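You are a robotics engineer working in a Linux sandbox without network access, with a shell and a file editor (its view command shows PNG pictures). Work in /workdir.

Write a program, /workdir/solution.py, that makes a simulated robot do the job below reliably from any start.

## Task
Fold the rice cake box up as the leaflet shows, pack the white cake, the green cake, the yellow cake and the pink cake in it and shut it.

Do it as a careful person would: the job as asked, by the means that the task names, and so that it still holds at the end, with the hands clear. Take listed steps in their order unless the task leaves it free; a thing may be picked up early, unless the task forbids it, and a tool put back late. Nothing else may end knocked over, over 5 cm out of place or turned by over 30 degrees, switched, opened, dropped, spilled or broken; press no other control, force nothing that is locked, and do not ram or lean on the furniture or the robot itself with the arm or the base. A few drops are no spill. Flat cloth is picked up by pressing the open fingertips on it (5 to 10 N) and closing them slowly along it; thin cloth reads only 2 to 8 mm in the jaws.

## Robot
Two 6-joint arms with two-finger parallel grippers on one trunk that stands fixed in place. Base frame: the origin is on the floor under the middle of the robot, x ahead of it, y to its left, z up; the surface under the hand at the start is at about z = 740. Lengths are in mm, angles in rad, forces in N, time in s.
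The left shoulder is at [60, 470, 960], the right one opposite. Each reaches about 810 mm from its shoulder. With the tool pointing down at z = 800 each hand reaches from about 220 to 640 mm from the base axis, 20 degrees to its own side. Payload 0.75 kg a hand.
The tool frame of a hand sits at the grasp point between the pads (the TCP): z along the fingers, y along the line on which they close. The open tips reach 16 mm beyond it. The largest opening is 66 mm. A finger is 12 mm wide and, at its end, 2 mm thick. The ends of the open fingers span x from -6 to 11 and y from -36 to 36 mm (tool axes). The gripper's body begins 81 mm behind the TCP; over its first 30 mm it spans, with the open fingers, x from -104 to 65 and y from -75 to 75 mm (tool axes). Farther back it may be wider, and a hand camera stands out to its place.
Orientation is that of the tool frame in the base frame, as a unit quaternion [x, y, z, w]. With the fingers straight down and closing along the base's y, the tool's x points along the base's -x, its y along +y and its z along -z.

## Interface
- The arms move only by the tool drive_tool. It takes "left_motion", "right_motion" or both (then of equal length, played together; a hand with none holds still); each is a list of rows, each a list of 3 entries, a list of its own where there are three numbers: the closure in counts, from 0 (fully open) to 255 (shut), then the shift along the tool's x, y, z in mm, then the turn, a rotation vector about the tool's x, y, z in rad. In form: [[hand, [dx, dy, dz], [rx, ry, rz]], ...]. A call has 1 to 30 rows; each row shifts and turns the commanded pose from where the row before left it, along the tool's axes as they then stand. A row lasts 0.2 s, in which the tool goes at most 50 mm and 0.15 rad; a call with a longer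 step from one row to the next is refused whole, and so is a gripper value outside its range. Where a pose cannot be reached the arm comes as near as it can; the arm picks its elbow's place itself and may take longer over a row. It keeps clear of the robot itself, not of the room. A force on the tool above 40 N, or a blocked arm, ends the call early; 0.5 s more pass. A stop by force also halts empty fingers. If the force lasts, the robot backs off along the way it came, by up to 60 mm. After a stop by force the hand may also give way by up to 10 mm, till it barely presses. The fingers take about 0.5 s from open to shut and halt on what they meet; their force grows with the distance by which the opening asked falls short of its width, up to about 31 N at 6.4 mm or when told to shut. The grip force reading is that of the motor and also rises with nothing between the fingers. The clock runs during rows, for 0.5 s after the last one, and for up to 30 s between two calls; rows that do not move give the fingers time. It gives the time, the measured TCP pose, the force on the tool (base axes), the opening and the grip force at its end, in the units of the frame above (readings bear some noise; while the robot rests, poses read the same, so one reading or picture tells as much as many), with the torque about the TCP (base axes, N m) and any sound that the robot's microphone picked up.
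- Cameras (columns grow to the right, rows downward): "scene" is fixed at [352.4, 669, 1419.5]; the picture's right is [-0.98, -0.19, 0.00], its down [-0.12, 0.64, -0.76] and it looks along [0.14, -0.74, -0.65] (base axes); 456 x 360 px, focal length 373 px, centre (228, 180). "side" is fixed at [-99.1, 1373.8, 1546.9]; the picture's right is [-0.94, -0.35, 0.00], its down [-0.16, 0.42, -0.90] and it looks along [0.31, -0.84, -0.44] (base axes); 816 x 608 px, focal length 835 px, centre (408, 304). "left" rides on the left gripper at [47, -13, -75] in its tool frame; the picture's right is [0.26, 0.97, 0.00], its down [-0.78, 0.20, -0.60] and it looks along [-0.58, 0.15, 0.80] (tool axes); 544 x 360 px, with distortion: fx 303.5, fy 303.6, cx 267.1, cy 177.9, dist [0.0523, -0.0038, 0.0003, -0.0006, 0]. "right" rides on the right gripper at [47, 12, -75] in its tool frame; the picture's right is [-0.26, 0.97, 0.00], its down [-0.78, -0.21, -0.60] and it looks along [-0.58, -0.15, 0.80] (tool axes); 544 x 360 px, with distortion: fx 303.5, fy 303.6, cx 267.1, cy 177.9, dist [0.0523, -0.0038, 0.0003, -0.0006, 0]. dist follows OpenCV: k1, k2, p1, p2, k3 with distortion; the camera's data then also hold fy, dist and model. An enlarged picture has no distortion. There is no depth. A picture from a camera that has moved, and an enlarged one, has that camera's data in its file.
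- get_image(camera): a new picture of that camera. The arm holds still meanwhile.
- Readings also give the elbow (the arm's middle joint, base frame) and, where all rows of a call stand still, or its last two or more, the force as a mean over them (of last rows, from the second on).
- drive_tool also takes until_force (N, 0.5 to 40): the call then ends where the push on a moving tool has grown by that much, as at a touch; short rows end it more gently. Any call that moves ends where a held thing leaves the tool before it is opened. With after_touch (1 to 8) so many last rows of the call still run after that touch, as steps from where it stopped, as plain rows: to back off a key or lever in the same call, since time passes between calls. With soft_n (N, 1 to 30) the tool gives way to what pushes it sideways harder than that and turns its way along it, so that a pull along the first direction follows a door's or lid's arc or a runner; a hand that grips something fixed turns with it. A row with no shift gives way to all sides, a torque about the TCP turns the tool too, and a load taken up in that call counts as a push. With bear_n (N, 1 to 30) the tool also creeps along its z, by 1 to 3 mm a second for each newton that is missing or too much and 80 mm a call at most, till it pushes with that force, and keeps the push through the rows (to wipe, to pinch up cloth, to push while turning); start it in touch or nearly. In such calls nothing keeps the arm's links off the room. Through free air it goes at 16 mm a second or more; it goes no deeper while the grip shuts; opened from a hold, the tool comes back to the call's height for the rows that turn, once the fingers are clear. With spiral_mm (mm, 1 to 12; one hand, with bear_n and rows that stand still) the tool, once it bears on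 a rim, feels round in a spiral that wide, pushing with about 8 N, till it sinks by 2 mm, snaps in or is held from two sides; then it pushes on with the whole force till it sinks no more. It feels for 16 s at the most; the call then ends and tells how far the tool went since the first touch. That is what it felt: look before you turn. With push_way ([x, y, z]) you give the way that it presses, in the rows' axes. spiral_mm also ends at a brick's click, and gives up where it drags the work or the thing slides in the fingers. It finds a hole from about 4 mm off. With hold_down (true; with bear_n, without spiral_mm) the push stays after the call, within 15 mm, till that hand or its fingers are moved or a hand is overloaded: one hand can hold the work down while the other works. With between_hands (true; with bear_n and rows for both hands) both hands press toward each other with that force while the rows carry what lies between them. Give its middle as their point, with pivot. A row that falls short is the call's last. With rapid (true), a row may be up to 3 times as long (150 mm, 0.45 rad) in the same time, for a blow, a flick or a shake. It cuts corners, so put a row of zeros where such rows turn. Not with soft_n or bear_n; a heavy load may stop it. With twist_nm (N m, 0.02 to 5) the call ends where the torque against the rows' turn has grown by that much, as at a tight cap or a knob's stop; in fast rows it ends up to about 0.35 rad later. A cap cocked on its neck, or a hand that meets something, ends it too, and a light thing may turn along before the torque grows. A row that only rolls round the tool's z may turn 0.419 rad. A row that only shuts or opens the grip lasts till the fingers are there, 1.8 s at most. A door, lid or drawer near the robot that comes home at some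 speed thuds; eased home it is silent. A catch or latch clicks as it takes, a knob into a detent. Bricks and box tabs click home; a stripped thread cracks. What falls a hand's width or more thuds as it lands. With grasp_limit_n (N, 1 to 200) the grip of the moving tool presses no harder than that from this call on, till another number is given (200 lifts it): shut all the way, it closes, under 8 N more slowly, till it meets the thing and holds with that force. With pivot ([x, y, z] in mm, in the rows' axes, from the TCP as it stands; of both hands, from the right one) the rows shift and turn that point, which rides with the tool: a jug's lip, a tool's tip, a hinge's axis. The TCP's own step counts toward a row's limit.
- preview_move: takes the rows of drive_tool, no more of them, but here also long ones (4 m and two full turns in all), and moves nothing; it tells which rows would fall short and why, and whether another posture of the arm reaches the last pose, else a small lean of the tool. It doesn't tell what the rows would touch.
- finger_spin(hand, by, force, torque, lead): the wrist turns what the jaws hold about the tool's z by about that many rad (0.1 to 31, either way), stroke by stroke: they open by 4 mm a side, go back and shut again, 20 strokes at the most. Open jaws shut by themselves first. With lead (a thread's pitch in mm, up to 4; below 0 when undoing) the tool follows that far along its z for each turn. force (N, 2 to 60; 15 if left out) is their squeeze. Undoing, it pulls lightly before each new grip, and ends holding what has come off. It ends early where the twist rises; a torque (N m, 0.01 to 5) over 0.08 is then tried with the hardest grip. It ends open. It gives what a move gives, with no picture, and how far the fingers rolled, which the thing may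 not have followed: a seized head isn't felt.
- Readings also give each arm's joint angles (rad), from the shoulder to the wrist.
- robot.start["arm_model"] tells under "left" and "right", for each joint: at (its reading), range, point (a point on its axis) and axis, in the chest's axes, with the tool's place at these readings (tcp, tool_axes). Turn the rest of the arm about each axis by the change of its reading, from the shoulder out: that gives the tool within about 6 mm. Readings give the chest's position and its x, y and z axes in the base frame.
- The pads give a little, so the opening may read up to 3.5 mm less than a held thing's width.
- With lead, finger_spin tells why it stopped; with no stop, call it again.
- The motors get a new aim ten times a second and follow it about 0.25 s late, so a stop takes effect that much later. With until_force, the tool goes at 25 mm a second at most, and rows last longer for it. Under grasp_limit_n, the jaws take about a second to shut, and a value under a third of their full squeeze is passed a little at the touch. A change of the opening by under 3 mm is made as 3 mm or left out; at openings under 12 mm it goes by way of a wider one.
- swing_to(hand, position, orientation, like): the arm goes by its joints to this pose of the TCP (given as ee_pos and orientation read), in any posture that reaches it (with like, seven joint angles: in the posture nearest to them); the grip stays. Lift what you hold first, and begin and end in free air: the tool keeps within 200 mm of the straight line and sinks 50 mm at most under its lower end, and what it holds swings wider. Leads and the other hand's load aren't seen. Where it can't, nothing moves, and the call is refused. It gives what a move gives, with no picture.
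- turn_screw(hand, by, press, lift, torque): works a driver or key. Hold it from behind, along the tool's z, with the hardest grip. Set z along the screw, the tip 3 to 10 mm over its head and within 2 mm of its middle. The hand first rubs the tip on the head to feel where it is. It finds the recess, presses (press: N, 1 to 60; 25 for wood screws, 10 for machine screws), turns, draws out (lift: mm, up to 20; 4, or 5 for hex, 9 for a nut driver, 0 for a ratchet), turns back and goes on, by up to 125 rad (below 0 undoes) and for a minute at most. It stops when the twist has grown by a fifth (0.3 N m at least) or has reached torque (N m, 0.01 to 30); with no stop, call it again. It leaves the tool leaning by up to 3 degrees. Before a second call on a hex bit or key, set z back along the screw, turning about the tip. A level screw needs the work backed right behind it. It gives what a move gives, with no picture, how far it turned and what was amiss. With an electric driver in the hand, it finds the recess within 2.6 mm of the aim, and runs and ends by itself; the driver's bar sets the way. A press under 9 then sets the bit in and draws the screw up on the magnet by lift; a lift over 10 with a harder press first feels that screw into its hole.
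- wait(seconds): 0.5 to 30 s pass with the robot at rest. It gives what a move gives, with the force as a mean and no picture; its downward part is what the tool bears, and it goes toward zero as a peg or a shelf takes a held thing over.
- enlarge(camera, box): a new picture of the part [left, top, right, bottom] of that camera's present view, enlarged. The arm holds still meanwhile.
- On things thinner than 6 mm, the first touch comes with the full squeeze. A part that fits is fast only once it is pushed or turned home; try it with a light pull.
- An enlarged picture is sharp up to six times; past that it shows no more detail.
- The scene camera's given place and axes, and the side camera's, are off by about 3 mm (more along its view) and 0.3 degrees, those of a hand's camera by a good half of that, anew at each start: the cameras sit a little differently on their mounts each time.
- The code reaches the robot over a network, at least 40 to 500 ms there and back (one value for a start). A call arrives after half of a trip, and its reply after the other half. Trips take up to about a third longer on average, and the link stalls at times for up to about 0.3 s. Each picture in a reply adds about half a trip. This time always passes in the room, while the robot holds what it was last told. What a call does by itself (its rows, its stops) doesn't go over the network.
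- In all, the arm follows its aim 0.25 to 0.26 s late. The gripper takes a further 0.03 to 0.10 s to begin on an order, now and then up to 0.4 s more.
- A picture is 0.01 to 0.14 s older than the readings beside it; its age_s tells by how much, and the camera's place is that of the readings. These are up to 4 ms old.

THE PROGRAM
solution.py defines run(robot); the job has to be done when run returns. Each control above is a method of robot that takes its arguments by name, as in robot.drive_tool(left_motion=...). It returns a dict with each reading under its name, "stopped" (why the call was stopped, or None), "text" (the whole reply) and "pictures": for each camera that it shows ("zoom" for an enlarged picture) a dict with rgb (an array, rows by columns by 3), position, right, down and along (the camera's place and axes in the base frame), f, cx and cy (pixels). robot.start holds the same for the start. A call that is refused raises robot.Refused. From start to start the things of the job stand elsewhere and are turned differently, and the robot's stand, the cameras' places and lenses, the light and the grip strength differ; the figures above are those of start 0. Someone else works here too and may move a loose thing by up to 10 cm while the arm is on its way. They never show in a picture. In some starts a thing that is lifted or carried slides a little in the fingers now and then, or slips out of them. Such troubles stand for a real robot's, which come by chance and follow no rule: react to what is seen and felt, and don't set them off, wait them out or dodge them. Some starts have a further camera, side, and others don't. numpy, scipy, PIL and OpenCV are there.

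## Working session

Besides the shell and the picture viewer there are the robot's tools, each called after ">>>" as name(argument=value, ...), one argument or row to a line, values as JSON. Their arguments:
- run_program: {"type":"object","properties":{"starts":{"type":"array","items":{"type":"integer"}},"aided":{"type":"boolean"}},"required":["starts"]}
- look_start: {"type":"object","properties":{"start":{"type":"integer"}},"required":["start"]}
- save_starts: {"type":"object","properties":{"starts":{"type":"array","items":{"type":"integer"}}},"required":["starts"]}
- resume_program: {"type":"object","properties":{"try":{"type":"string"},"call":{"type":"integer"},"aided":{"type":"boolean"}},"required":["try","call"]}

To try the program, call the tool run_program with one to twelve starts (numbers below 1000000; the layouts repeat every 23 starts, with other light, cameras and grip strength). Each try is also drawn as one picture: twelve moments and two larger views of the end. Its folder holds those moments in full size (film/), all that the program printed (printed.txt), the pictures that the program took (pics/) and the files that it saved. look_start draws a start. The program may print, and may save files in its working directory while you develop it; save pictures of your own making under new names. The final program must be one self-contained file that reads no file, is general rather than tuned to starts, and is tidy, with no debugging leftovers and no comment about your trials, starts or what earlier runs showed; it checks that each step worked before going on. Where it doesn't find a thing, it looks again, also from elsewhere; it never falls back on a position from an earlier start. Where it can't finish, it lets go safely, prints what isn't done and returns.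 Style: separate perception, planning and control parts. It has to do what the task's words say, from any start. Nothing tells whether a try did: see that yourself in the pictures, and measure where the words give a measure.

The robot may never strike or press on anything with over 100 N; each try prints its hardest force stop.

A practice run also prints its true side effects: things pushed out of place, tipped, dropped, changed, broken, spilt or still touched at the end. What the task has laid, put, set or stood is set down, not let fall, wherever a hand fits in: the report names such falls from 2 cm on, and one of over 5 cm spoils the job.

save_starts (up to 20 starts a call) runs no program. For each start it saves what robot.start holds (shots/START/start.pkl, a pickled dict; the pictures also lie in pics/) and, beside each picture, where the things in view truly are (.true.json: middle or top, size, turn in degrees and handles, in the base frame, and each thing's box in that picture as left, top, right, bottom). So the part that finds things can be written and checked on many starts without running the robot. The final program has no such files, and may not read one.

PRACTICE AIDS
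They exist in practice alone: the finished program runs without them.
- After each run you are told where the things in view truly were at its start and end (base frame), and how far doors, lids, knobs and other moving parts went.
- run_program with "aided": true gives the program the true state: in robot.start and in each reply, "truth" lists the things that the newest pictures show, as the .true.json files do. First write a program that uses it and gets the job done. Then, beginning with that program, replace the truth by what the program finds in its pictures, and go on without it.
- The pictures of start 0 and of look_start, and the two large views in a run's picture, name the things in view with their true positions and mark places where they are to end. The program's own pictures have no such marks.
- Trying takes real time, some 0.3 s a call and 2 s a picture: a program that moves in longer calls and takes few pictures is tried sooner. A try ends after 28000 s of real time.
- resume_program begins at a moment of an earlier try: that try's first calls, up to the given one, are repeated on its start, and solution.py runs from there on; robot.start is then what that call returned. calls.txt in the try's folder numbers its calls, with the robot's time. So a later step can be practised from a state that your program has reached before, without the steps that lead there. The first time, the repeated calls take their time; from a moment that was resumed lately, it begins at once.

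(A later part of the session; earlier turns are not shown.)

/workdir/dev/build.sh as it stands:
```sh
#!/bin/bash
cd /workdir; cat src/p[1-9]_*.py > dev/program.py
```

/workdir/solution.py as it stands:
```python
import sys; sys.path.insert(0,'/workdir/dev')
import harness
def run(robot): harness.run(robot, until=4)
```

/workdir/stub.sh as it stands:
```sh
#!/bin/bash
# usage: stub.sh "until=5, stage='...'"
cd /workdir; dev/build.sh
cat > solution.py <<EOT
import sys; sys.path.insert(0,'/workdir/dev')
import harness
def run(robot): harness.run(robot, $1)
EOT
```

```bash
cd /workdir; cat dev/harness.py; cat dev/dryrun.py; cat dev/drysum.sh; cat dev/brief.py; cat dev/ed.py
```

```text
"""wraps the program with logs, overlays and stage pickles"""
import os
for k in('OMP_NUM_THREADS','OPENBLAS_NUM_THREADS'): os.environ[k]='1'
import sys,pickle,glob,time,traceback,types
sys.path.insert(0,'/workdir/dev')
import numpy as np, cv2
cv2.setNumThreads(1)
import program as P
from program import *
LOG=None;S=types.SimpleNamespace(job=None,truth={},fresh=set())
def fmt(x):
    if isinstance(x,np.ndarray): return '['+' '.join(f'{v:.1f}' if abs(v)<30 else f'{v:.0f}' for v in x.ravel())+']'
    if isinstance(x,(float,np.floating)): return f'{x:.1f}'
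    return str(x)
def log(*a):
    global LOG
    LOG=LOG or open('log.txt','a');print(getattr(S.job.link,'count',0) if S.job else 0,*map(fmt,a),file=LOG,flush=True)
SHORT={'front':'F','top':'T','inner':'I','back':'B','lid':'L','flap':'Fl','left side':'sL','right side':'sR','left front ear':'feL','right front ear':'feR','left back ear':'beL','right back ear':'beR','left wing':'wL','right wing':'wR'}
TRUTH={'front':'front wall','top':'wall top','inner':'inner wall','back':'back wall','flap':'lid flap','left wing':'left lid wing','right wing':'right lid wing'}
def true_angles(): return {n:S.truth['rice cake box '+TRUTH.get(n,n)]['now'] for n in HINGES if 'rice cake box '+TRUTH.get(n,n) in S.truth}
def wrapm(cls,name):
    def deco(f):
        old=getattr(cls,name);setattr(cls,name,lambda *a,**k:f(old,*a,**k))
    return deco
@wrapm(Link,'call')
def _(old,s,name,**k):
    r=old(s,name,**k);s.count=getattr(s,'count',0)+1
    t=r.get('truth')
    if name in('drive_tool','swing_to'): S.fresh=set()
    elif t:
        for x in (t['things'] if isinstance(t,dict) else t): S.truth[x['name']]=x;S.fresh.add(x['name'])
    if r.get('stopped'): log('STOP',r['stopped'][:150],[np.round(r[h+'_wrist_force']).tolist() for h in HANDS])
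    for line in r['text'].split('\n'):
        if 'heard' in line or 'short' in line or 'reach' in line: log('  >>',line[:200])
    if name=='swing_to': log('swing',k['hand'],np.degrees(k['like']).round(),np.degrees(s.joints(k['hand'])).round())
    return r
@wrapm(Picture,'__init__')
def _(old,s,name,data,q=None):
    old(s,name,data,q);s.rgb=data['rgb'];s.n=getattr(S.job.link,'count',0) if S.job else 0
def overlay(pic,frames,tag=''):
    im=np.ascontiguousarray(pic.rgb[...,::-1]).copy();e=silhouette(pic.eye,frames)
    for p,t in zip(pic.project(e.point),e.on_table):
        if pic.covers(p,0): cv2.circle(im,(int(p[0]*16),int(p[1]*16)),12,(0,0,255) if t else (255,0,0),-1,cv2.LINE_AA,4)
    cv2.imwrite(f'v{pic.n:04d}_{pic.name}{tag}.jpg',im)
@wrapm(Tracker,'fit')
def _(old,s,*a,**k):
    f=old(s,*a,**k);S.fits.append(f'{f.agree:.0f}/{f.seen:.0f}');return f
S.fits=[]
def state_text(tr):
    ta=true_angles();a=tr.angles;b=S.truth.get('rice cake box');p=place_of(tr.box);s=fmt(p)
    if b and 'rice cake box' in S.fresh:
        d=p-vec(*b['centre'][:2],b['yaw']+90);d[2]=(d[2]+180)%360-180;s+=' err'+fmt(d.round())+(f" tilt{b['tilt']}" if b['tilt'] else '')
    for n in HINGES:
        t=ta.get(n) if 'rice cake box '+TRUTH.get(n,n) in S.fresh else None
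        if abs(a[n])>1.5 or abs(t or 0)>1.5:
            old=S.shown.get(n)
            if old is None or abs(old-a[n])>2.5 or (t is not None and abs(t-a[n])>3):
                s+=f' {SHORT[n]}={a[n]:.0f}'+('' if t is None else f'({t:.0f})');S.shown[n]=a[n]
    return s
S.shown={}
@wrapm(Eyes,'track')
def _(old,s,pictures,guesses=({},)):
    S.fits=[];ok=old(s,pictures,guesses)
    for p in pictures: overlay(p,s.tracker.frames,'' if ok else '_X')
    log('look' if ok else 'LOST',''.join(p.name[:1] if p.name in HANDS else p.name[:2].upper() for p in pictures),','.join(S.fits),state_text(s.tracker));return ok
@wrapm(Eyes,'find_cake')
def _(old,s,name,pictures,centre,reach,floor_at):
    c=old(s,name,pictures,centre,reach,floor_at);t=S.truth.get(name+' cake')
    log('cake',name,len(pictures),reach,'none' if c is None else f'{c.x:.0f} {c.y:.0f} y{c.yaw:.0f} f{c.floor-740:.0f} s{c.score:.2f}',
        '' if not t else f"true {t['centre']} {t['yaw']} t{t['tilt']}" if c is None else f"err {c.x-t['centre'][0]:.0f} {c.y-t['centre'][1]:.0f} {c.floor+15-t['centre'][2]:.0f} y{(c.yaw-t['yaw']+45)%90-45:.0f} t{t['tilt']}");return c
@wrapm(Planner,'route')
def _(old,s,agenda):
    t=time.process_time();r=old(s,agenda);log('route',r[0],'->',r[-1],len(r),f'{time.process_time()-t:.0f}s');return r
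@wrapm(Workplace,'reach_for')
def _(old,s,plan,names):
    log('reach',type(plan.way).__name__,f'm={plan.margin:.0f}',' '.join(f'{h[0]}{p.flip:+d}{p.bend:+d}' for h,p in plan.postures.items()));ok=old(s,plan,names)
    if not ok: log('NOT AS PLANNED')
    return ok
def fingers(h):
    T=inverse(h.frame)@h.tool;return f'A/B {fmt(apply(T,[0,-h.flip*h.gap/2,16]))} {fmt(apply(T,[0,h.flip*h.gap/2,16]))} gap {h.gap} F {fmt(h.frame[:3,:3].T@h.force)} q {np.degrees(h.link.joints(h.name)).round().astype(int).tolist()}'
@wrapm(Stroke,'seat')
def _(old,s):
    old(s);s.trace=[];log('seated',f'{s.way.angle:.0f} d={s.way.depth:.0f} lift={s.way.lift:.0f}'+' HOOK'*bool(s.way.hooked),fingers(s.hand))
@wrapm(Stroke,'push')
def _(old,s,*a,**k):
    old(s,*a,**k);s.trace.append(f'{s.lean:.0f}:{s.hand.gap:.0f}/{s.hand.squeeze:.0f}/{s.hand.force[2]:.0f}')
for _n in('pry','fold'):
    @wrapm(Stroke,_n)
    def _(old,s,*a,_n=_n):
        r=old(s,*a);log(_n,f'{r:.0f}',' '.join(s.trace));return r
@wrapm(Hand,'grip')
def _(old,s,gap,*a,**k):
    old(s,gap,*a,**k)
    if gap==0: log('gripped',s.name[0],fingers(s),s.squeeze)
def room_picture(job):
    h=job.room.heights;im=cv2.applyColorMap(np.clip(h*1.2,0,255).astype('u1'),cv2.COLORMAP_JET);im[h==0]=0
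    im=cv2.resize(im,None,fx=4,fy=4,interpolation=cv2.INTER_NEAREST)
    for p in edge_points(job.tracker.frames): cv2.circle(im,(int((p[1]+705)*.4),int((p[0]+5)*.4)),0,(255,255,255),-1)
    for c in job.cakes.values(): cv2.circle(im,(int((c.y+705)*.4),int((c.x+5)*.4)),10,(0,255,255),1)
    cv2.imwrite('room.png',im[::-1,::-1])
def save(job,number):
    robot,reading,agenda=job.link.robot,job.link.reading,job.agenda;job.link.robot=None;job.agenda=[];job.link.reading={k:v for k,v in reading.items() if k!='pictures'}
    keep=job.room.cells,job.room.distance,job.eyes.fixed;job.room.cells=job.room.distance=None
    job.eyes.fixed={n:Picture.__new__(Picture) for n in keep[2]}
    for n,p in keep[2].items(): job.eyes.fixed[n].__dict__={k:v for k,v in p.__dict__.items() if k not in('rgb','colour')}
    pickle.dump((job,number),open(f"stage{number:02d}_c{getattr(job.link,'count',0)}_t{S.time:.1f}.pkl",'wb'))
    job.link.robot,job.link.reading,job.agenda=robot,reading,agenda;job.room.cells,job.room.distance,job.eyes.fixed=keep
def load(path,robot=None):
    job,number=pickle.load(open(path,'rb'));job.link.robot=robot;job.room.cells=Room().cells
    job.room.measure([c for n,c in job.cakes.items() if not job.packed(n)]);S.job=job;return job,number
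def run(robot,until=99,stage=None,at=None):
    if stage:
        job,first=load(glob.glob('/workdir/runs/'+stage)[0],robot);first=at or first
    else: job,first=Job(robot),0
    S.job=job;steps=job.steps();t0=time.process_time()
    for number,(what,step,_) in list(enumerate(steps))[first:until]:
        S.time=job.link.reading['time_s'];log('=====',number,what,f't={S.time:.0f} cpu={time.process_time()-t0:.0f}')
        if number: save(job,number)
        job.agenda=[task for _,_,task in steps[number:] if task]
        try: step()
        except (Failure,Stopped,robot.Refused) as trouble:
            log('GIVEN UP',trouble);job.free_hands();print('GIVEN UP at',number,trouble);return
        except Exception:
            log(traceback.format_exc());print('CRASH at',number,traceback.format_exc().splitlines()[-1]);return
        if number==0: room_picture(job)
    S.time=job.link.reading['time_s'];save(job,number+1);log('END',f't={S.time:.0f} cpu={time.process_time()-t0:.0f}');print('END')
"""kinematic stand-in for the robot: checks the program's logic and the planner"""
from harness import *
from t_perc import truth
import program as P
class Fake:
    class Refused(Exception): pass
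    def __init__(s,st):
        s.start=st;s.r={k:v for k,v in st.items() if k!='pictures'};s.rows=0
        s.arms={h:Arm(st['arm_model'][h],np.array(st['chest position'])) for h in HANDS}
        s.T={h:s.arms[h].forward(np.array(st[h+'_joint angles'])[JOINTS]) for h in HANDS}
    def set(s,h,T,bend=None):
        q0=np.array(s.r[h+'_joint angles'])[JOINTS];q=wrap(s.arms[h].solve(T[:3,3],T[:3,:3],bend or np.sign(q0[4]))[0]);s.T[h]=T
        if bend is None and np.abs(q-q0).max()>.45: log('!! jump',h,np.degrees(q0),np.degrees(q))
        s.r[h+'_joint angles']=np.insert(q,2,0);s.r[h+'_ee_pos']=T[:3,3];s.r[h+'_orientation']=Rotation.from_matrix(T[:3,:3]).as_quat()
    def drive_tool(s,**k):
        for h in HANDS:
            for g,d,r in k.get(h+'_motion',[]):
                s.set(h,s.T[h]@nudge(np.r_[d,r]));s.r[h+'_finger_gap']=49. if k.get('grasp_limit_n')==3 else 66*(1-g/255);s.r[h+'_grip_force']=7.
        n=max(len(k.get(h+'_motion',[])) for h in HANDS);s.r['time_s']+=.2*n+.8;s.r['stopped']=None;s.r['text']='';return dict(s.r)
    def swing_to(s,hand,position,orientation,like):
        s.set(hand,frame(Rotation.from_quat(orientation).as_matrix(),position),np.sign(like[5]));return dict(s.r)
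def mock(job,T):
    def track(pictures,guesses=({},)):
        for n,(a,sp) in guesses[0].items(): job.tracker.assume_angle(n,a,1)
        return True
    job.eyes.track=track;job.eyes.picture=lambda *a,**k:None
    def find(name,pictures,centre,reach,floor_at):
        if job.inside(*centre[:2]): return Cake(*centre[:2],0,743,1)
        t=T[name+' cake'];return Cake(*t['centre'][:2],t['yaw'],752,1)
    job.eyes.find_cake=find
if __name__=='__main__':
    P.Stroke.fold=lambda s,t:t;P.STIFFNESS=P.STIFFNESS*1e6;P.FRICTION=P.FRICTION*0
    os.makedirs('/workdir/t/dry',exist_ok=True);os.chdir('/workdir/t/dry');open('log.txt','w')
    for a in sys.argv[1:]:
        if a.isdigit():
            n=int(a);st=pickle.load(open(f'/workdir/shots/{n}/start.pkl','rb'));T=truth(n);robot=Fake(st);job=S.job=Job(robot)
            pics=list(job.eyes.fixed.values());job.eyes.search(pics,vec(400,100),270,np.arange(-40,90,5))
            for h in HANDS:
                p=Picture(h,st['pictures'][h],job.link.joints(h));job.eyes.track([p]);pics.append(p)
            mock(job,T);job.cakes={c:job.eyes.find_cake(c,0,(0,0),0,0) for c in CAKES}
            job.room.carve(job.eyes.views(pics),job.tracker.frames,list(job.cakes.values()));room_picture(job);job.park(*HANDS)
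            log('tour',[len(job.planner.tour(h,job.eyes.mounts[h],job.hands[h].servo.q,40)) for h in HANDS])
        else:
            job,_=load(glob.glob(f'/workdir/runs/{a}/stage01*')[0]);r=job.link.reading;robot=Fake.__new__(Fake);robot.r=dict(r);robot.arms=job.tracker.arms
            robot.T={h:job.hands[h].servo.command for h in HANDS};job.link.robot=robot
            for h in job.hands.values(): h.sag*=0
            mock(job,{c+' cake':dict(centre=k[:2],yaw=k.yaw) for c,k in job.cakes.items()})
        steps=job.steps();log('#####',a,place_of(job.tracker.box))
        for number,(what,step,_) in list(enumerate(steps))[1:]:
            job.agenda=[task for _,_,task in steps[number:] if task];log('=',what)
            try: step()
            except Failure as e: log('FAIL',e);break
        log('t',robot.r['time_s'])
#!/bin/bash
sed 's/^[0-9]* //' /workdir/t/dry/log.txt | awk '/####/{printf "\n%s",$0;n=0;next} /^=/{n++;next} /^route/{printf " |%d %s %s %s",n,$6,$7,$8;next} /FAIL/{printf " %d %s",n,$0} /jump/{printf " J%d",n} /^reach/{split($3,a,"=");if(a[2]<8)printf " m%d:%s%s",n,substr($2,1,2),a[2]}' | sed 's/\.[0-9]//g' | cut -c1-330; echo
import sys,re
"""short form of a log"""
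for path in sys.argv[1:]:
    print('#',path); last=''
    for l in open(f'/workdir/runs/{path}/log.txt'):
        n,_,l=l.rstrip().partition(' ')
        if l.startswith('cake') and int(n)<70 or (l.startswith('look') and l.split()[1] in('lSC','rSC') and int(n)<60): continue
        if l.startswith('reach'): last=l[6:];continue
        if l.startswith('look') and last and 'Slide' not in last: continue
        if l.startswith('seated'): l=last+' '+re.sub(r'A/B.*F \[\S+ \S+ (\S+)\]',r'F\1',l[7:]);last=''
        elif l.startswith('gripped'): l=last+' '+re.sub(r'A/B.*(gap \S+).*q',r'\1',l);last=''
        elif l.startswith('look'):
            if last: l=last;last=''
            else: l=re.sub(r'look \S+ (\d+/\d+)\S*',r'  \1',l).replace('.0','')
        elif l.startswith('STOP'): l=l[:95]
        print(n,l[:190])
def sub(path, old, new):
    s=open(path).read(); assert s.count(old)==1,(path,old[:60],s.count(old))
    open(path,'w').write(s.replace(old,new))
def between(path, a, b, new):
    s=open(path).read(); assert s.count(a)==1,(a,s.count(a)); i=s.index(a); j=s.index(b,i) if b else len(s)
    open(path,'w').write(s[:i]+new+s[j:])
p1,p2,p3,p4,p5=[f'/workdir/src/{n}.py' for n in('p1_model','p2_perception','p3_planning','p4_control','p5_job')]
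```

```bash
cd /workdir; dev/build.sh; cd dev; time python3 dryrun.py 071_start0 054_start1 071_start25 054_start7 071_start32 054_start10 071_start35 071_start39 071_start41; ./drysum.sh; nproc; ls ../runs | tail -30
```

```text
##### 071_start0 [314 110 -23] |7 [384 236 12] |11 [369 138 37] |12 [369 39 79] |21 [355 53 67]
##### 054_start1 [380 185 8] |4 [380 227 8] |11 [352 143 39] |12 [394 59 81] |13 [338 143 39] |14 [366 45 81] |21 [366 73 62]
##### 071_start25 [323 237 1] |1 [379 195 1] |11 [393 153 25] |12 [393 167 73] |13 [365 195 49] |14 [337 237 43] |16 [323 167 73] |17 [309 139 79] |19 [323 125 25] m19:Sl3 |20 [309 153 79] m20:Sl3 20 FAIL the pink cake is out of reach
##### 054_start7 [323 154 20] J1 |4 [393 238 8] |11 [323 84 44] |14 [336 238 44] |16 [322 112 74]
##### 071_start32 [270 149 -17] |1 [326 135 -17] |7 [368 93 0] |10 [340 135 42] |12 [396 65 84] |13 [340 163 42] |14 [382 50 84] J19 J19 J19 J19 J19 J19 J19 |21 [368 51 78] |21 [368 51 78] 21 FAIL there is no place within reach to work on the box
##### 054_start10 [404 295 25] |11 [362 141 37] |12 [390 183 73] |13 [404 225 55] |14 [362 267 55] |16 [320 127 73] 17 FAIL the white cake is out of reach
##### 071_start35 [448 267 74] |5 [448 365 32] |11 [350 182 32] |11 [350 182 32] m11:Fr2 |11 [364 168 32] |12 [392 182 74] |13 [420 224 56] |14 [364 280 50] |16 [322 224 74] |17 [308 154 80] |19 [308 140 20] m19:Sl4 19 FAIL the box is out of reach
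##### 071_start39 [371 297 12] |1 [385 241 12] |11 [343 157 43] |12 [413 213 79] |13 [413 255 60] |14 [301 17 84] |21 [329 143 72]
##### 071_start41 [313 279 -13] |1 [369 447 -13] |4 [439 363 34] |11 [355 195 28] |11 [355 195 28] 11 FAIL there is no place within reach to work on the box

2
051_start3
051_start4
052_start1
053_start1
054_start0
054_start1
054_start10
054_start7
055_start0
056_start0
057_start0
058_start0
059_start0
060_start0
061_start0
062_start0
063_start0
064_start0
065_start0
066_start0
067_start0
068_start0
069_start10
070_start10
071_start0
071_start25
071_start32
071_start35
071_start39
071_start41
real	1m3.219s
user	1m2.767s
sys	0m0.428s
```

```bash
cd /workdir; ./stub.sh ""; cat solution.py
```

```text
import sys; sys.path.insert(0,'/workdir/dev')
import harness
def run(robot): harness.run(robot, )
```

>>> run_program(
  starts=[0,1,7,39],
  aided=true,
)

```text
start 0: the program ran to its end; ended at 1600 s after 923 calls; force stops 0; side effects: none; picture: runs/072_start0/film.png
truly, at the start (base frame, mm): rice cake box middle [314.0, 114.0, 741.0], turned -113.0 degrees; white cake middle [425.0, -285.0, 767.0], turned 56.0 degrees; rice cake box inside top [315.0, 113.0, 743.0], turned -113.0 degrees; green cake middle [476.0, -204.0, 767.0], turned 64.0 degrees; yellow cake middle [344.0, -234.0, 767.0], turned 52.0 degrees; pink cake middle [395.0, -153.0, 767.0], turned 60.0 degrees; rice cake box back wall middle [412.0, 72.0, 741.0], turned to -0.0 degrees (shut 90.0, open 0.0); rice cake box right side middle [270.0, 12.0, 741.0], turned to 0.0 degrees (shut 90.0, open 0.0); rice cake box right back ear middle [367.0, -30.0, 741.0], turned to 0.0 degrees (shut 90.0, open 0.0); cake board middle [410.0, -219.0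, 746.0], turned 58.0 degrees; rice cake box left side middle [357.0, 216.0, 741.0], turned to 0.0 degrees (shut 90.0, open 0.0); rice cake box front wall middle [216.0, 156.0, 741.0], turned to -0.0 degrees (shut 90.0, open 0.0); rice cake box left back ear middle [455.0, 174.0, 741.0], turned to 0.0 degrees (shut 90.0, open 0.0); rice cake box lid middle [504.0, 32.0, 741.0], turned to 0.0 degrees (shut 90.0, open 0.0); rice cake box right front ear middle [171.0, 54.0, 741.0], turned to -0.0 degrees (shut 90.0, open 0.0); rice cake box right lid wing middle [468.0, -62.0, 741.0], turned to 0.0 degrees (shut 90.0, open 0.0)
truly, at the end (base frame, mm): rice cake box middle [351.0, 69.0, 741.0], turned -23.0 degrees; white cake middle [330.0, 111.0, 758.0], turned -24.0 degrees; rice cake box inside top [352.0, 70.0, 743.0], turned -23.0 degrees; green cake middle [310.0, 65.0, 758.0], turned -24.0 degrees; yellow cake middle [393.0, 89.0, 758.0], turned 158.0 degrees; cake board middle [410.0, -220.0, 746.0], turned 58.0 degrees; rice cake box wall top middle [321.0, -3.0, 791.0], turned to 77.2 degrees (shut 90.0, open 0.0); rice cake box front wall middle [319.0, -7.0, 766.0], turned to 89.6 degrees (shut 90.0, open 0.0); rice cake box lid flap middle [324.0, 4.0, 772.0], turned to 87.5 degrees (shut 90.0, open 0.0); rice cake box inner wall middle [322.0, 0.0, 768.0], turned to 101.8 degrees (shut 90.0, open 0.0); rice cake box left back ear middle [327.0, 164.0, 766.0], turned to 89.4 degrees (shut 90.0, open 0.0); rice cake box back wall middle [383.0, 145.0, 766.0], turned to 87.4 degrees (shut 90.0, open 0.0); rice cake box lid middle [354.0, 76.0, 791.0], turned to 92.1 degrees (shut 90.0, open 0.0); rice cake box left lid wing middle [278.0, 104.0, 772.0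], turned to 92.2 degrees (shut 90.0, open 0.0); rice cake box right lid wing middle [429.0, 41.0, 772.0], turned to 88.6 degrees (shut 90.0, open 0.0); rice cake box right side middle [431.0, 35.0, 766.0], turned to 89.5 degrees (shut 90.0, open 0.0)
truly, parts that move: rice cake box back wall turns from 90 (shut) to 0 (open) degrees: -0 at the start, -11.7 to 90.5 on the way, 87.4 at the end; rice cake box right side turns from 90 (shut) to 0 (open) degrees: 0 at the start, 0 to 150.3 on the way, 89.5 at the end; rice cake box right back ear turns from 90 (shut) to 0 (open) degrees: 0 at the start, -35.6 to 151.2 on the way, 89.4 at the end; rice cake box left side turns from 90 (shut) to 0 (open) degrees: 0 at the start, -0.1 to 148.3 on the way, 89.5 at the end; rice cake box front wall turns from 90 (shut) to 0 (open) degrees: -0 at the start, -3.9 to 91.2 on the way, 89.6 at the end; rice cake box left back ear turns from 90 (shut) to 0 (open) degrees: 0 at the start, -27.8 to 156.7 on the way, 89.4 at the end; rice cake box lid turns from 90 (shut) to 0 (open) degrees: 0 at the start, -0.4 to 92.2 on the way, 92.1 at the end; rice cake box right front ear turns from 90 (shut) to 0 (open) degrees: -0 at the start, -34.5 to 153.6 on the way, 89.6 at the end
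END

start 1: the program ran to its end; ended at 1261 s after 706 calls; force stops 0; side effects: cake box left dust is still touched; picture: runs/072_start1/film.png
truly, at the start (base frame, mm): rice cake box middle [379.0, 185.0, 741.0], turned -81.0 degrees; white cake middle [490.0, -224.0, 767.0], turned 96.0 degrees; rice cake box inside top [380.0, 185.0, 743.0], turned -81.0 degrees; green cake middle [477.0, -129.0, 767.0], turned 104.0 degrees; yellow cake middle [395.0, -237.0, 767.0], turned 92.0 degrees; pink cake middle [381.0, -142.0, 767.0], turned 100.0 degrees; cake board middle [436.0, -183.0, 746.0], turned 98.0 degrees; rice cake box right front ear middle [290.0, 59.0, 741.0], turned to -0.0 degrees (shut 90.0, open 0.0); rice cake box wall top middle [246.0, 164.0, 741.0], turned to -0.0 degrees (shut 90.0, open 0.0); rice cake box front wall middle [274.0, 169.0, 741.0], turned to -0.0 degrees (shut 90.0, open 0.0); rice cake box inner wall middle [219.0, 160.0, 741.0], turned to -0.0 degrees (shut 90.0, open 0.0); rice cake box right side middle [396.0, 75.0, 741.0], turned to 0.0 degrees (shut 90.0, open 0.0); rice cake box left front ear middle [255.0, 278.0, 741.0], turned to -0.0 degrees (shut 90.0, open 0.0); rice cake box left side middle [362.0, 295.0, 741.0], turned to 0.0 degrees (shut 90.0, open 0.0); rice cake box right back ear middle [500.0, 92.0, 741.0], turned to 0.0 degrees (shut 90.0, open 0.0); rice cake box back wall middle [484.0, 202.0, 741.0], turned to -0.0 degrees (shut 90.0, open 0.0)
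truly, at the end (base frame, mm): rice cake box middle [314.0, 29.0, 757.0], turned 13.0 degrees; white cake middle [490.0, -224.0, 767.0], turned 96.0 degrees; rice cake box inside top [314.0, 31.0, 758.0], turned 13.0 degrees; green cake middle [477.0, -129.0, 767.0], turned 104.0 degrees; yellow cake middle [395.0, -237.0, 767.0], turned 92.0 degrees; pink cake middle [381.0, -142.0, 767.0], turned 100.0 degrees; rice cake box wall top middle [330.0, -37.0, 821.0], turned to 78.8 degrees (shut 90.0, open 0.0); rice cake box front wall middle [332.0, -45.0, 797.0], turned to 89.5 degrees (shut 90.0, open 0.0); rice cake box inner wall middle [330.0, -38.0, 797.0], turned to 100.2 degrees (shut 90.0, open 0.0); rice cake box right front ear middle [387.0, -28.0, 797.0], turned to 89.6 degrees (shut 90.0, open 0.0); cake board middle [436.0, -183.0, 746.0], turned 98.0 degrees; rice cake box left front ear middle [275.0, -55.0, 797.0], turned to 89.6 degrees (shut 90.0, open 0.0); rice cake box right lid wing middle [348.0, 251.0, 763.0], turned to 82.0 degrees (shut 90.0, open 0.0); rice cake box lid flap middle [244.0, 323.0, 746.0], turned to 0.5 degrees (shut 90.0, open 0.0); rice cake box lid middle [267.0, 229.0, 745.0], turned to -1.2 degrees (shut 90.0, open 0.0); rice cake box right side middle [398.0, 53.0, 781.0], turned to 88.7 degrees (shut 90.0, open 0.0)
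truly, parts that move: rice cake box right front ear turns from 90 (shut) to 0 (open) degrees: -0 at the start, -26.2 to 161.5 on the way, 89.6 at the end; rice cake box wall top turns from 90 (shut) to 0 (open) degrees: -0 at the start, -2.1 to 97.5 on the way, 78.8 at the end; rice cake box front wall turns from 90 (shut) to 0 (open) degrees: -0 at the start, -5.3 to 90.6 on the way, 89.5 at the end; rice cake box inner wall turns from 90 (shut) to 0 (open) degrees: -0 at the start, -1.6 to 109.2 on the way, 100.2 at the end; rice cake box right side turns from 90 (shut) to 0 (open) degrees: 0 at the start, 0 to 147.9 on the way, 88.7 at the end; rice cake box left front ear turns from 90 (shut) to 0 (open) degrees: -0 at the start, -27.9 to 151.9 on the way, 89.6 at the end; rice cake box left side turns from 90 (shut) to 0 (open) degrees: 0 at the start, -0.1 to 147.1 on the way, 88.7 at the end; rice cake box right back ear turns from 90 (shut) to 0 (open) degrees: 0 at the start, -27.3 to 157.5 on the way, 81.3 at the end
GIVEN UP at 14 the box cannot be found

start 7: the program ran to its end; ended at 1471 s after 794 calls; force stops 1, the hardest at 40 N; side effects: none; picture: runs/072_start7/film.png
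truly, at the start (base frame, mm): rice cake box middle [327.0, 148.0, 741.0], turned -70.0 degrees; white cake middle [374.0, -194.0, 767.0], turned -29.0 degrees; rice cake box inside top [329.0, 149.0, 743.0], turned -70.0 degrees; green cake middle [459.0, -237.0, 767.0], turned -21.0 degrees; yellow cake middle [416.0, -108.0, 767.0], turned -33.0 degrees; pink cake middle [502.0, -151.0, 767.0], turned -25.0 degrees; rice cake box back wall middle [427.0, 185.0, 741.0], turned to -0.0 degrees (shut 90.0, open 0.0); rice cake box right back ear middle [464.0, 80.0, 741.0], turned to 0.0 degrees (shut 90.0, open 0.0); rice cake box left back ear middle [388.0, 289.0, 741.0], turned to 0.0 degrees (shut 90.0, open 0.0); rice cake box right side middle [365.0, 44.0, 741.0], turned to 0.0 degrees (shut 90.0, open 0.0); rice cake box left side middle [289.0, 253.0, 741.0], turned to 0.0 degrees (shut 90.0, open 0.0); rice cake box lid middle [522.0, 219.0, 741.0], turned to 0.0 degrees (shut 90.0, open 0.0); rice cake box front wall middle [227.0, 112.0, 741.0], turned to -0.0 degrees (shut 90.0, open 0.0); rice cake box right lid wing middle [559.0, 126.0, 741.0], turned to 0.0 degrees (shut 90.0, open 0.0); rice cake box left lid wing middle [490.0, 315.0, 741.0], turned to 0.0 degrees (shut 90.0, open 0.0); rice cake box wall top middle [201.0, 102.0, 741.0], turned to -0.0 degrees (shut 90.0, open 0.0)
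truly, at the end (base frame, mm): rice cake box middle [328.0, 97.0, 741.0], turned -23.0 degrees; white cake middle [310.0, 135.0, 758.0], turned -113.0 degrees; rice cake box inside top [329.0, 99.0, 743.0], turned -23.0 degrees; green cake middle [461.0, -248.0, 767.0], turned -19.0 degrees; yellow cake middle [414.0, -121.0, 767.0], turned -31.0 degrees; pink cake middle [501.0, -161.0, 767.0], turned -23.0 degrees; cake board middle [438.0, -185.0, 746.0], turned -25.0 degrees; rice cake box lid flap middle [426.0, 325.0, 868.0], turned to 69.5 degrees (shut 90.0, open 0.0); rice cake box left lid wing middle [324.0, 297.0, 823.0], turned to 87.9 degrees (shut 90.0, open 0.0); rice cake box lid middle [403.0, 271.0, 806.0], turned to 8.4 degrees (shut 90.0, open 0.0); rice cake box right lid wing middle [475.0, 232.0, 823.0], turned to 91.3 degrees (shut 90.0, open 0.0); rice cake box left back ear middle [306.0, 197.0, 767.0], turned to 81.6 degrees (shut 90.0, open 0.0); rice cake box wall top middle [297.0, 25.0, 791.0], turned to 78.8 degrees (shut 90.0, open 0.0); rice cake box back wall middle [369.0, 193.0, 752.0], turned to 25.7 degrees (shut 90.0, open 0.0); rice cake box front wall middle [296.0, 22.0, 766.0], turned to 89.5 degrees (shut 90.0, open 0.0); rice cake box inner wall middle [298.0, 29.0, 768.0], turned to 100.2 degrees (shut 90.0, open 0.0)
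truly, parts that move: rice cake box back wall turns from 90 (shut) to 0 (open) degrees: -0 at the start, -8.4 to 72.4 on the way, 25.7 at the end; rice cake box right back ear turns from 90 (shut) to 0 (open) degrees: 0 at the start, -10.7 to 151.3 on the way, 81.5 at the end; rice cake box left back ear turns from 90 (shut) to 0 (open) degrees: 0 at the start, -45.8 to 155.4 on the way, 81.6 at the end; rice cake box right side turns from 90 (shut) to 0 (open) degrees: 0 at the start, 0 to 139.1 on the way, 88.7 at the end; rice cake box left side turns from 90 (shut) to 0 (open) degrees: 0 at the start, -0.1 to 152.4 on the way, 88.8 at the end; rice cake box lid turns from 90 (shut) to 0 (open) degrees: 0 at the start, -0.4 to 8.4 on the way, 8.4 at the end; rice cake box front wall turns from 90 (shut) to 0 (open) degrees: -0 at the start, -3.6 to 91.4 on the way, 89.5 at the end; rice cake box right lid wing turns from 90 (shut) to 0 (open) degrees: 0 at the start, 0 to 165.6 on the way, 91.3 at the end
GIVEN UP at 18 the green cake does not get into the box

start 39: the program ran to its end; ended at 1181 s after 665 calls; force stops 0; side effects: none; picture: runs/072_start39/film.png
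truly, at the start (base frame, mm): rice cake box middle [370.0, 297.0, 741.0], turned -77.0 degrees; white cake middle [567.0, 4.0, 767.0], turned 169.0 degrees; rice cake box inside top [371.0, 297.0, 743.0], turned -77.0 degrees; green cake middle [472.0, 18.0, 767.0], turned 177.0 degrees; yellow cake middle [552.0, -91.0, 767.0], turned 165.0 degrees; pink cake middle [457.0, -77.0, 767.0], turned 173.0 degrees; rice cake box back wall middle [474.0, 320.0, 741.0], turned to -0.0 degrees (shut 90.0, open 0.0); rice cake box right side middle [394.0, 188.0, 741.0], turned to 0.0 degrees (shut 90.0, open 0.0); rice cake box right back ear middle [497.0, 211.0, 741.0], turned to 0.0 degrees (shut 90.0, open 0.0); rice cake box left side middle [346.0, 405.0, 741.0], turned to 0.0 degrees (shut 90.0, open 0.0); rice cake box front wall middle [266.0, 274.0, 741.0], turned to -0.0 degrees (shut 90.0, open 0.0); rice cake box left back ear middle [449.0, 428.0, 741.0], turned to 0.0 degrees (shut 90.0, open 0.0); rice cake box wall top middle [239.0, 268.0, 741.0], turned to -0.0 degrees (shut 90.0, open 0.0); rice cake box right front ear middle [289.0, 165.0, 741.0], turned to -0.0 degrees (shut 90.0, open 0.0); rice cake box lid middle [572.0, 342.0, 741.0], turned to 0.0 degrees (shut 90.0, open 0.0); rice cake box left front ear middle [241.0, 382.0, 741.0], turned to -0.0 degrees (shut 90.0, open 0.0)
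truly, at the end (base frame, mm): rice cake box middle [377.0, 142.0, 749.0], turned -47.0 degrees; white cake middle [567.0, 4.0, 767.0], turned 169.0 degrees; rice cake box inside top [378.0, 143.0, 751.0], turned -47.0 degrees; green cake middle [472.0, 18.0, 767.0], turned 177.0 degrees; yellow cake middle [552.0, -91.0, 767.0], turned 165.0 degrees; pink cake middle [457.0, -77.0, 767.0], turned 173.0 degrees; rice cake box left back ear middle [393.0, 245.0, 772.0], turned to 81.4 degrees (shut 90.0, open 0.0); rice cake box left side middle [315.0, 208.0, 769.0], turned to 83.7 degrees (shut 90.0, open 0.0); rice cake box left lid wing middle [461.0, 359.0, 742.0], turned to 1.5 degrees (shut 90.0, open 0.0); rice cake box back wall middle [454.0, 215.0, 748.0], turned to 0.4 degrees (shut 90.0, open 0.0); rice cake box left front ear middle [276.0, 131.0, 774.0], turned to 83.9 degrees (shut 90.0, open 0.0); rice cake box right front ear middle [360.0, 42.0, 784.0], turned to 83.8 degrees (shut 90.0, open 0.0); rice cake box inner wall middle [304.0, 79.0, 812.0], turned to 69.3 degrees (shut 90.0, open 0.0); rice cake box lid middle [528.0, 284.0, 748.0], turned to 0.4 degrees (shut 90.0, open 0.0); rice cake box wall top middle [293.0, 66.0, 793.0], turned to 16.6 degrees (shut 90.0, open 0.0); rice cake box right back ear middle [481.0, 154.0, 781.0], turned to 79.1 degrees (shut 90.0, open 0.0)
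truly, parts that move: rice cake box back wall turns from 90 (shut) to 0 (open) degrees: -0 at the start, -8 to 8.8 on the way, 0.4 at the end; rice cake box right side turns from 90 (shut) to 0 (open) degrees: 0 at the start, 0 to 141.3 on the way, 79.6 at the end; rice cake box right back ear turns from 90 (shut) to 0 (open) degrees: 0 at the start, -10 to 154.4 on the way, 79.1 at the end; rice cake box left side turns from 90 (shut) to 0 (open) degrees: 0 at the start, -0.3 to 148.7 on the way, 83.7 at the end; rice cake box front wall turns from 90 (shut) to 0 (open) degrees: -0 at the start, -5.6 to 90.9 on the way, 51.3 at the end; rice cake box left back ear turns from 90 (shut) to 0 (open) degrees: 0 at the start, -29.9 to 157.5 on the way, 81.4 at the end; rice cake box wall top turns from 90 (shut) to 0 (open) degrees: -0 at the start, -9.2 to 52.9 on the way, 16.6 at the end; rice cake box right front ear turns from 90 (shut) to 0 (open) degrees: -0 at the start, -9.4 to 161 on the way, 83.8 at the end
GIVEN UP at 11 the inner wall does not click in
```

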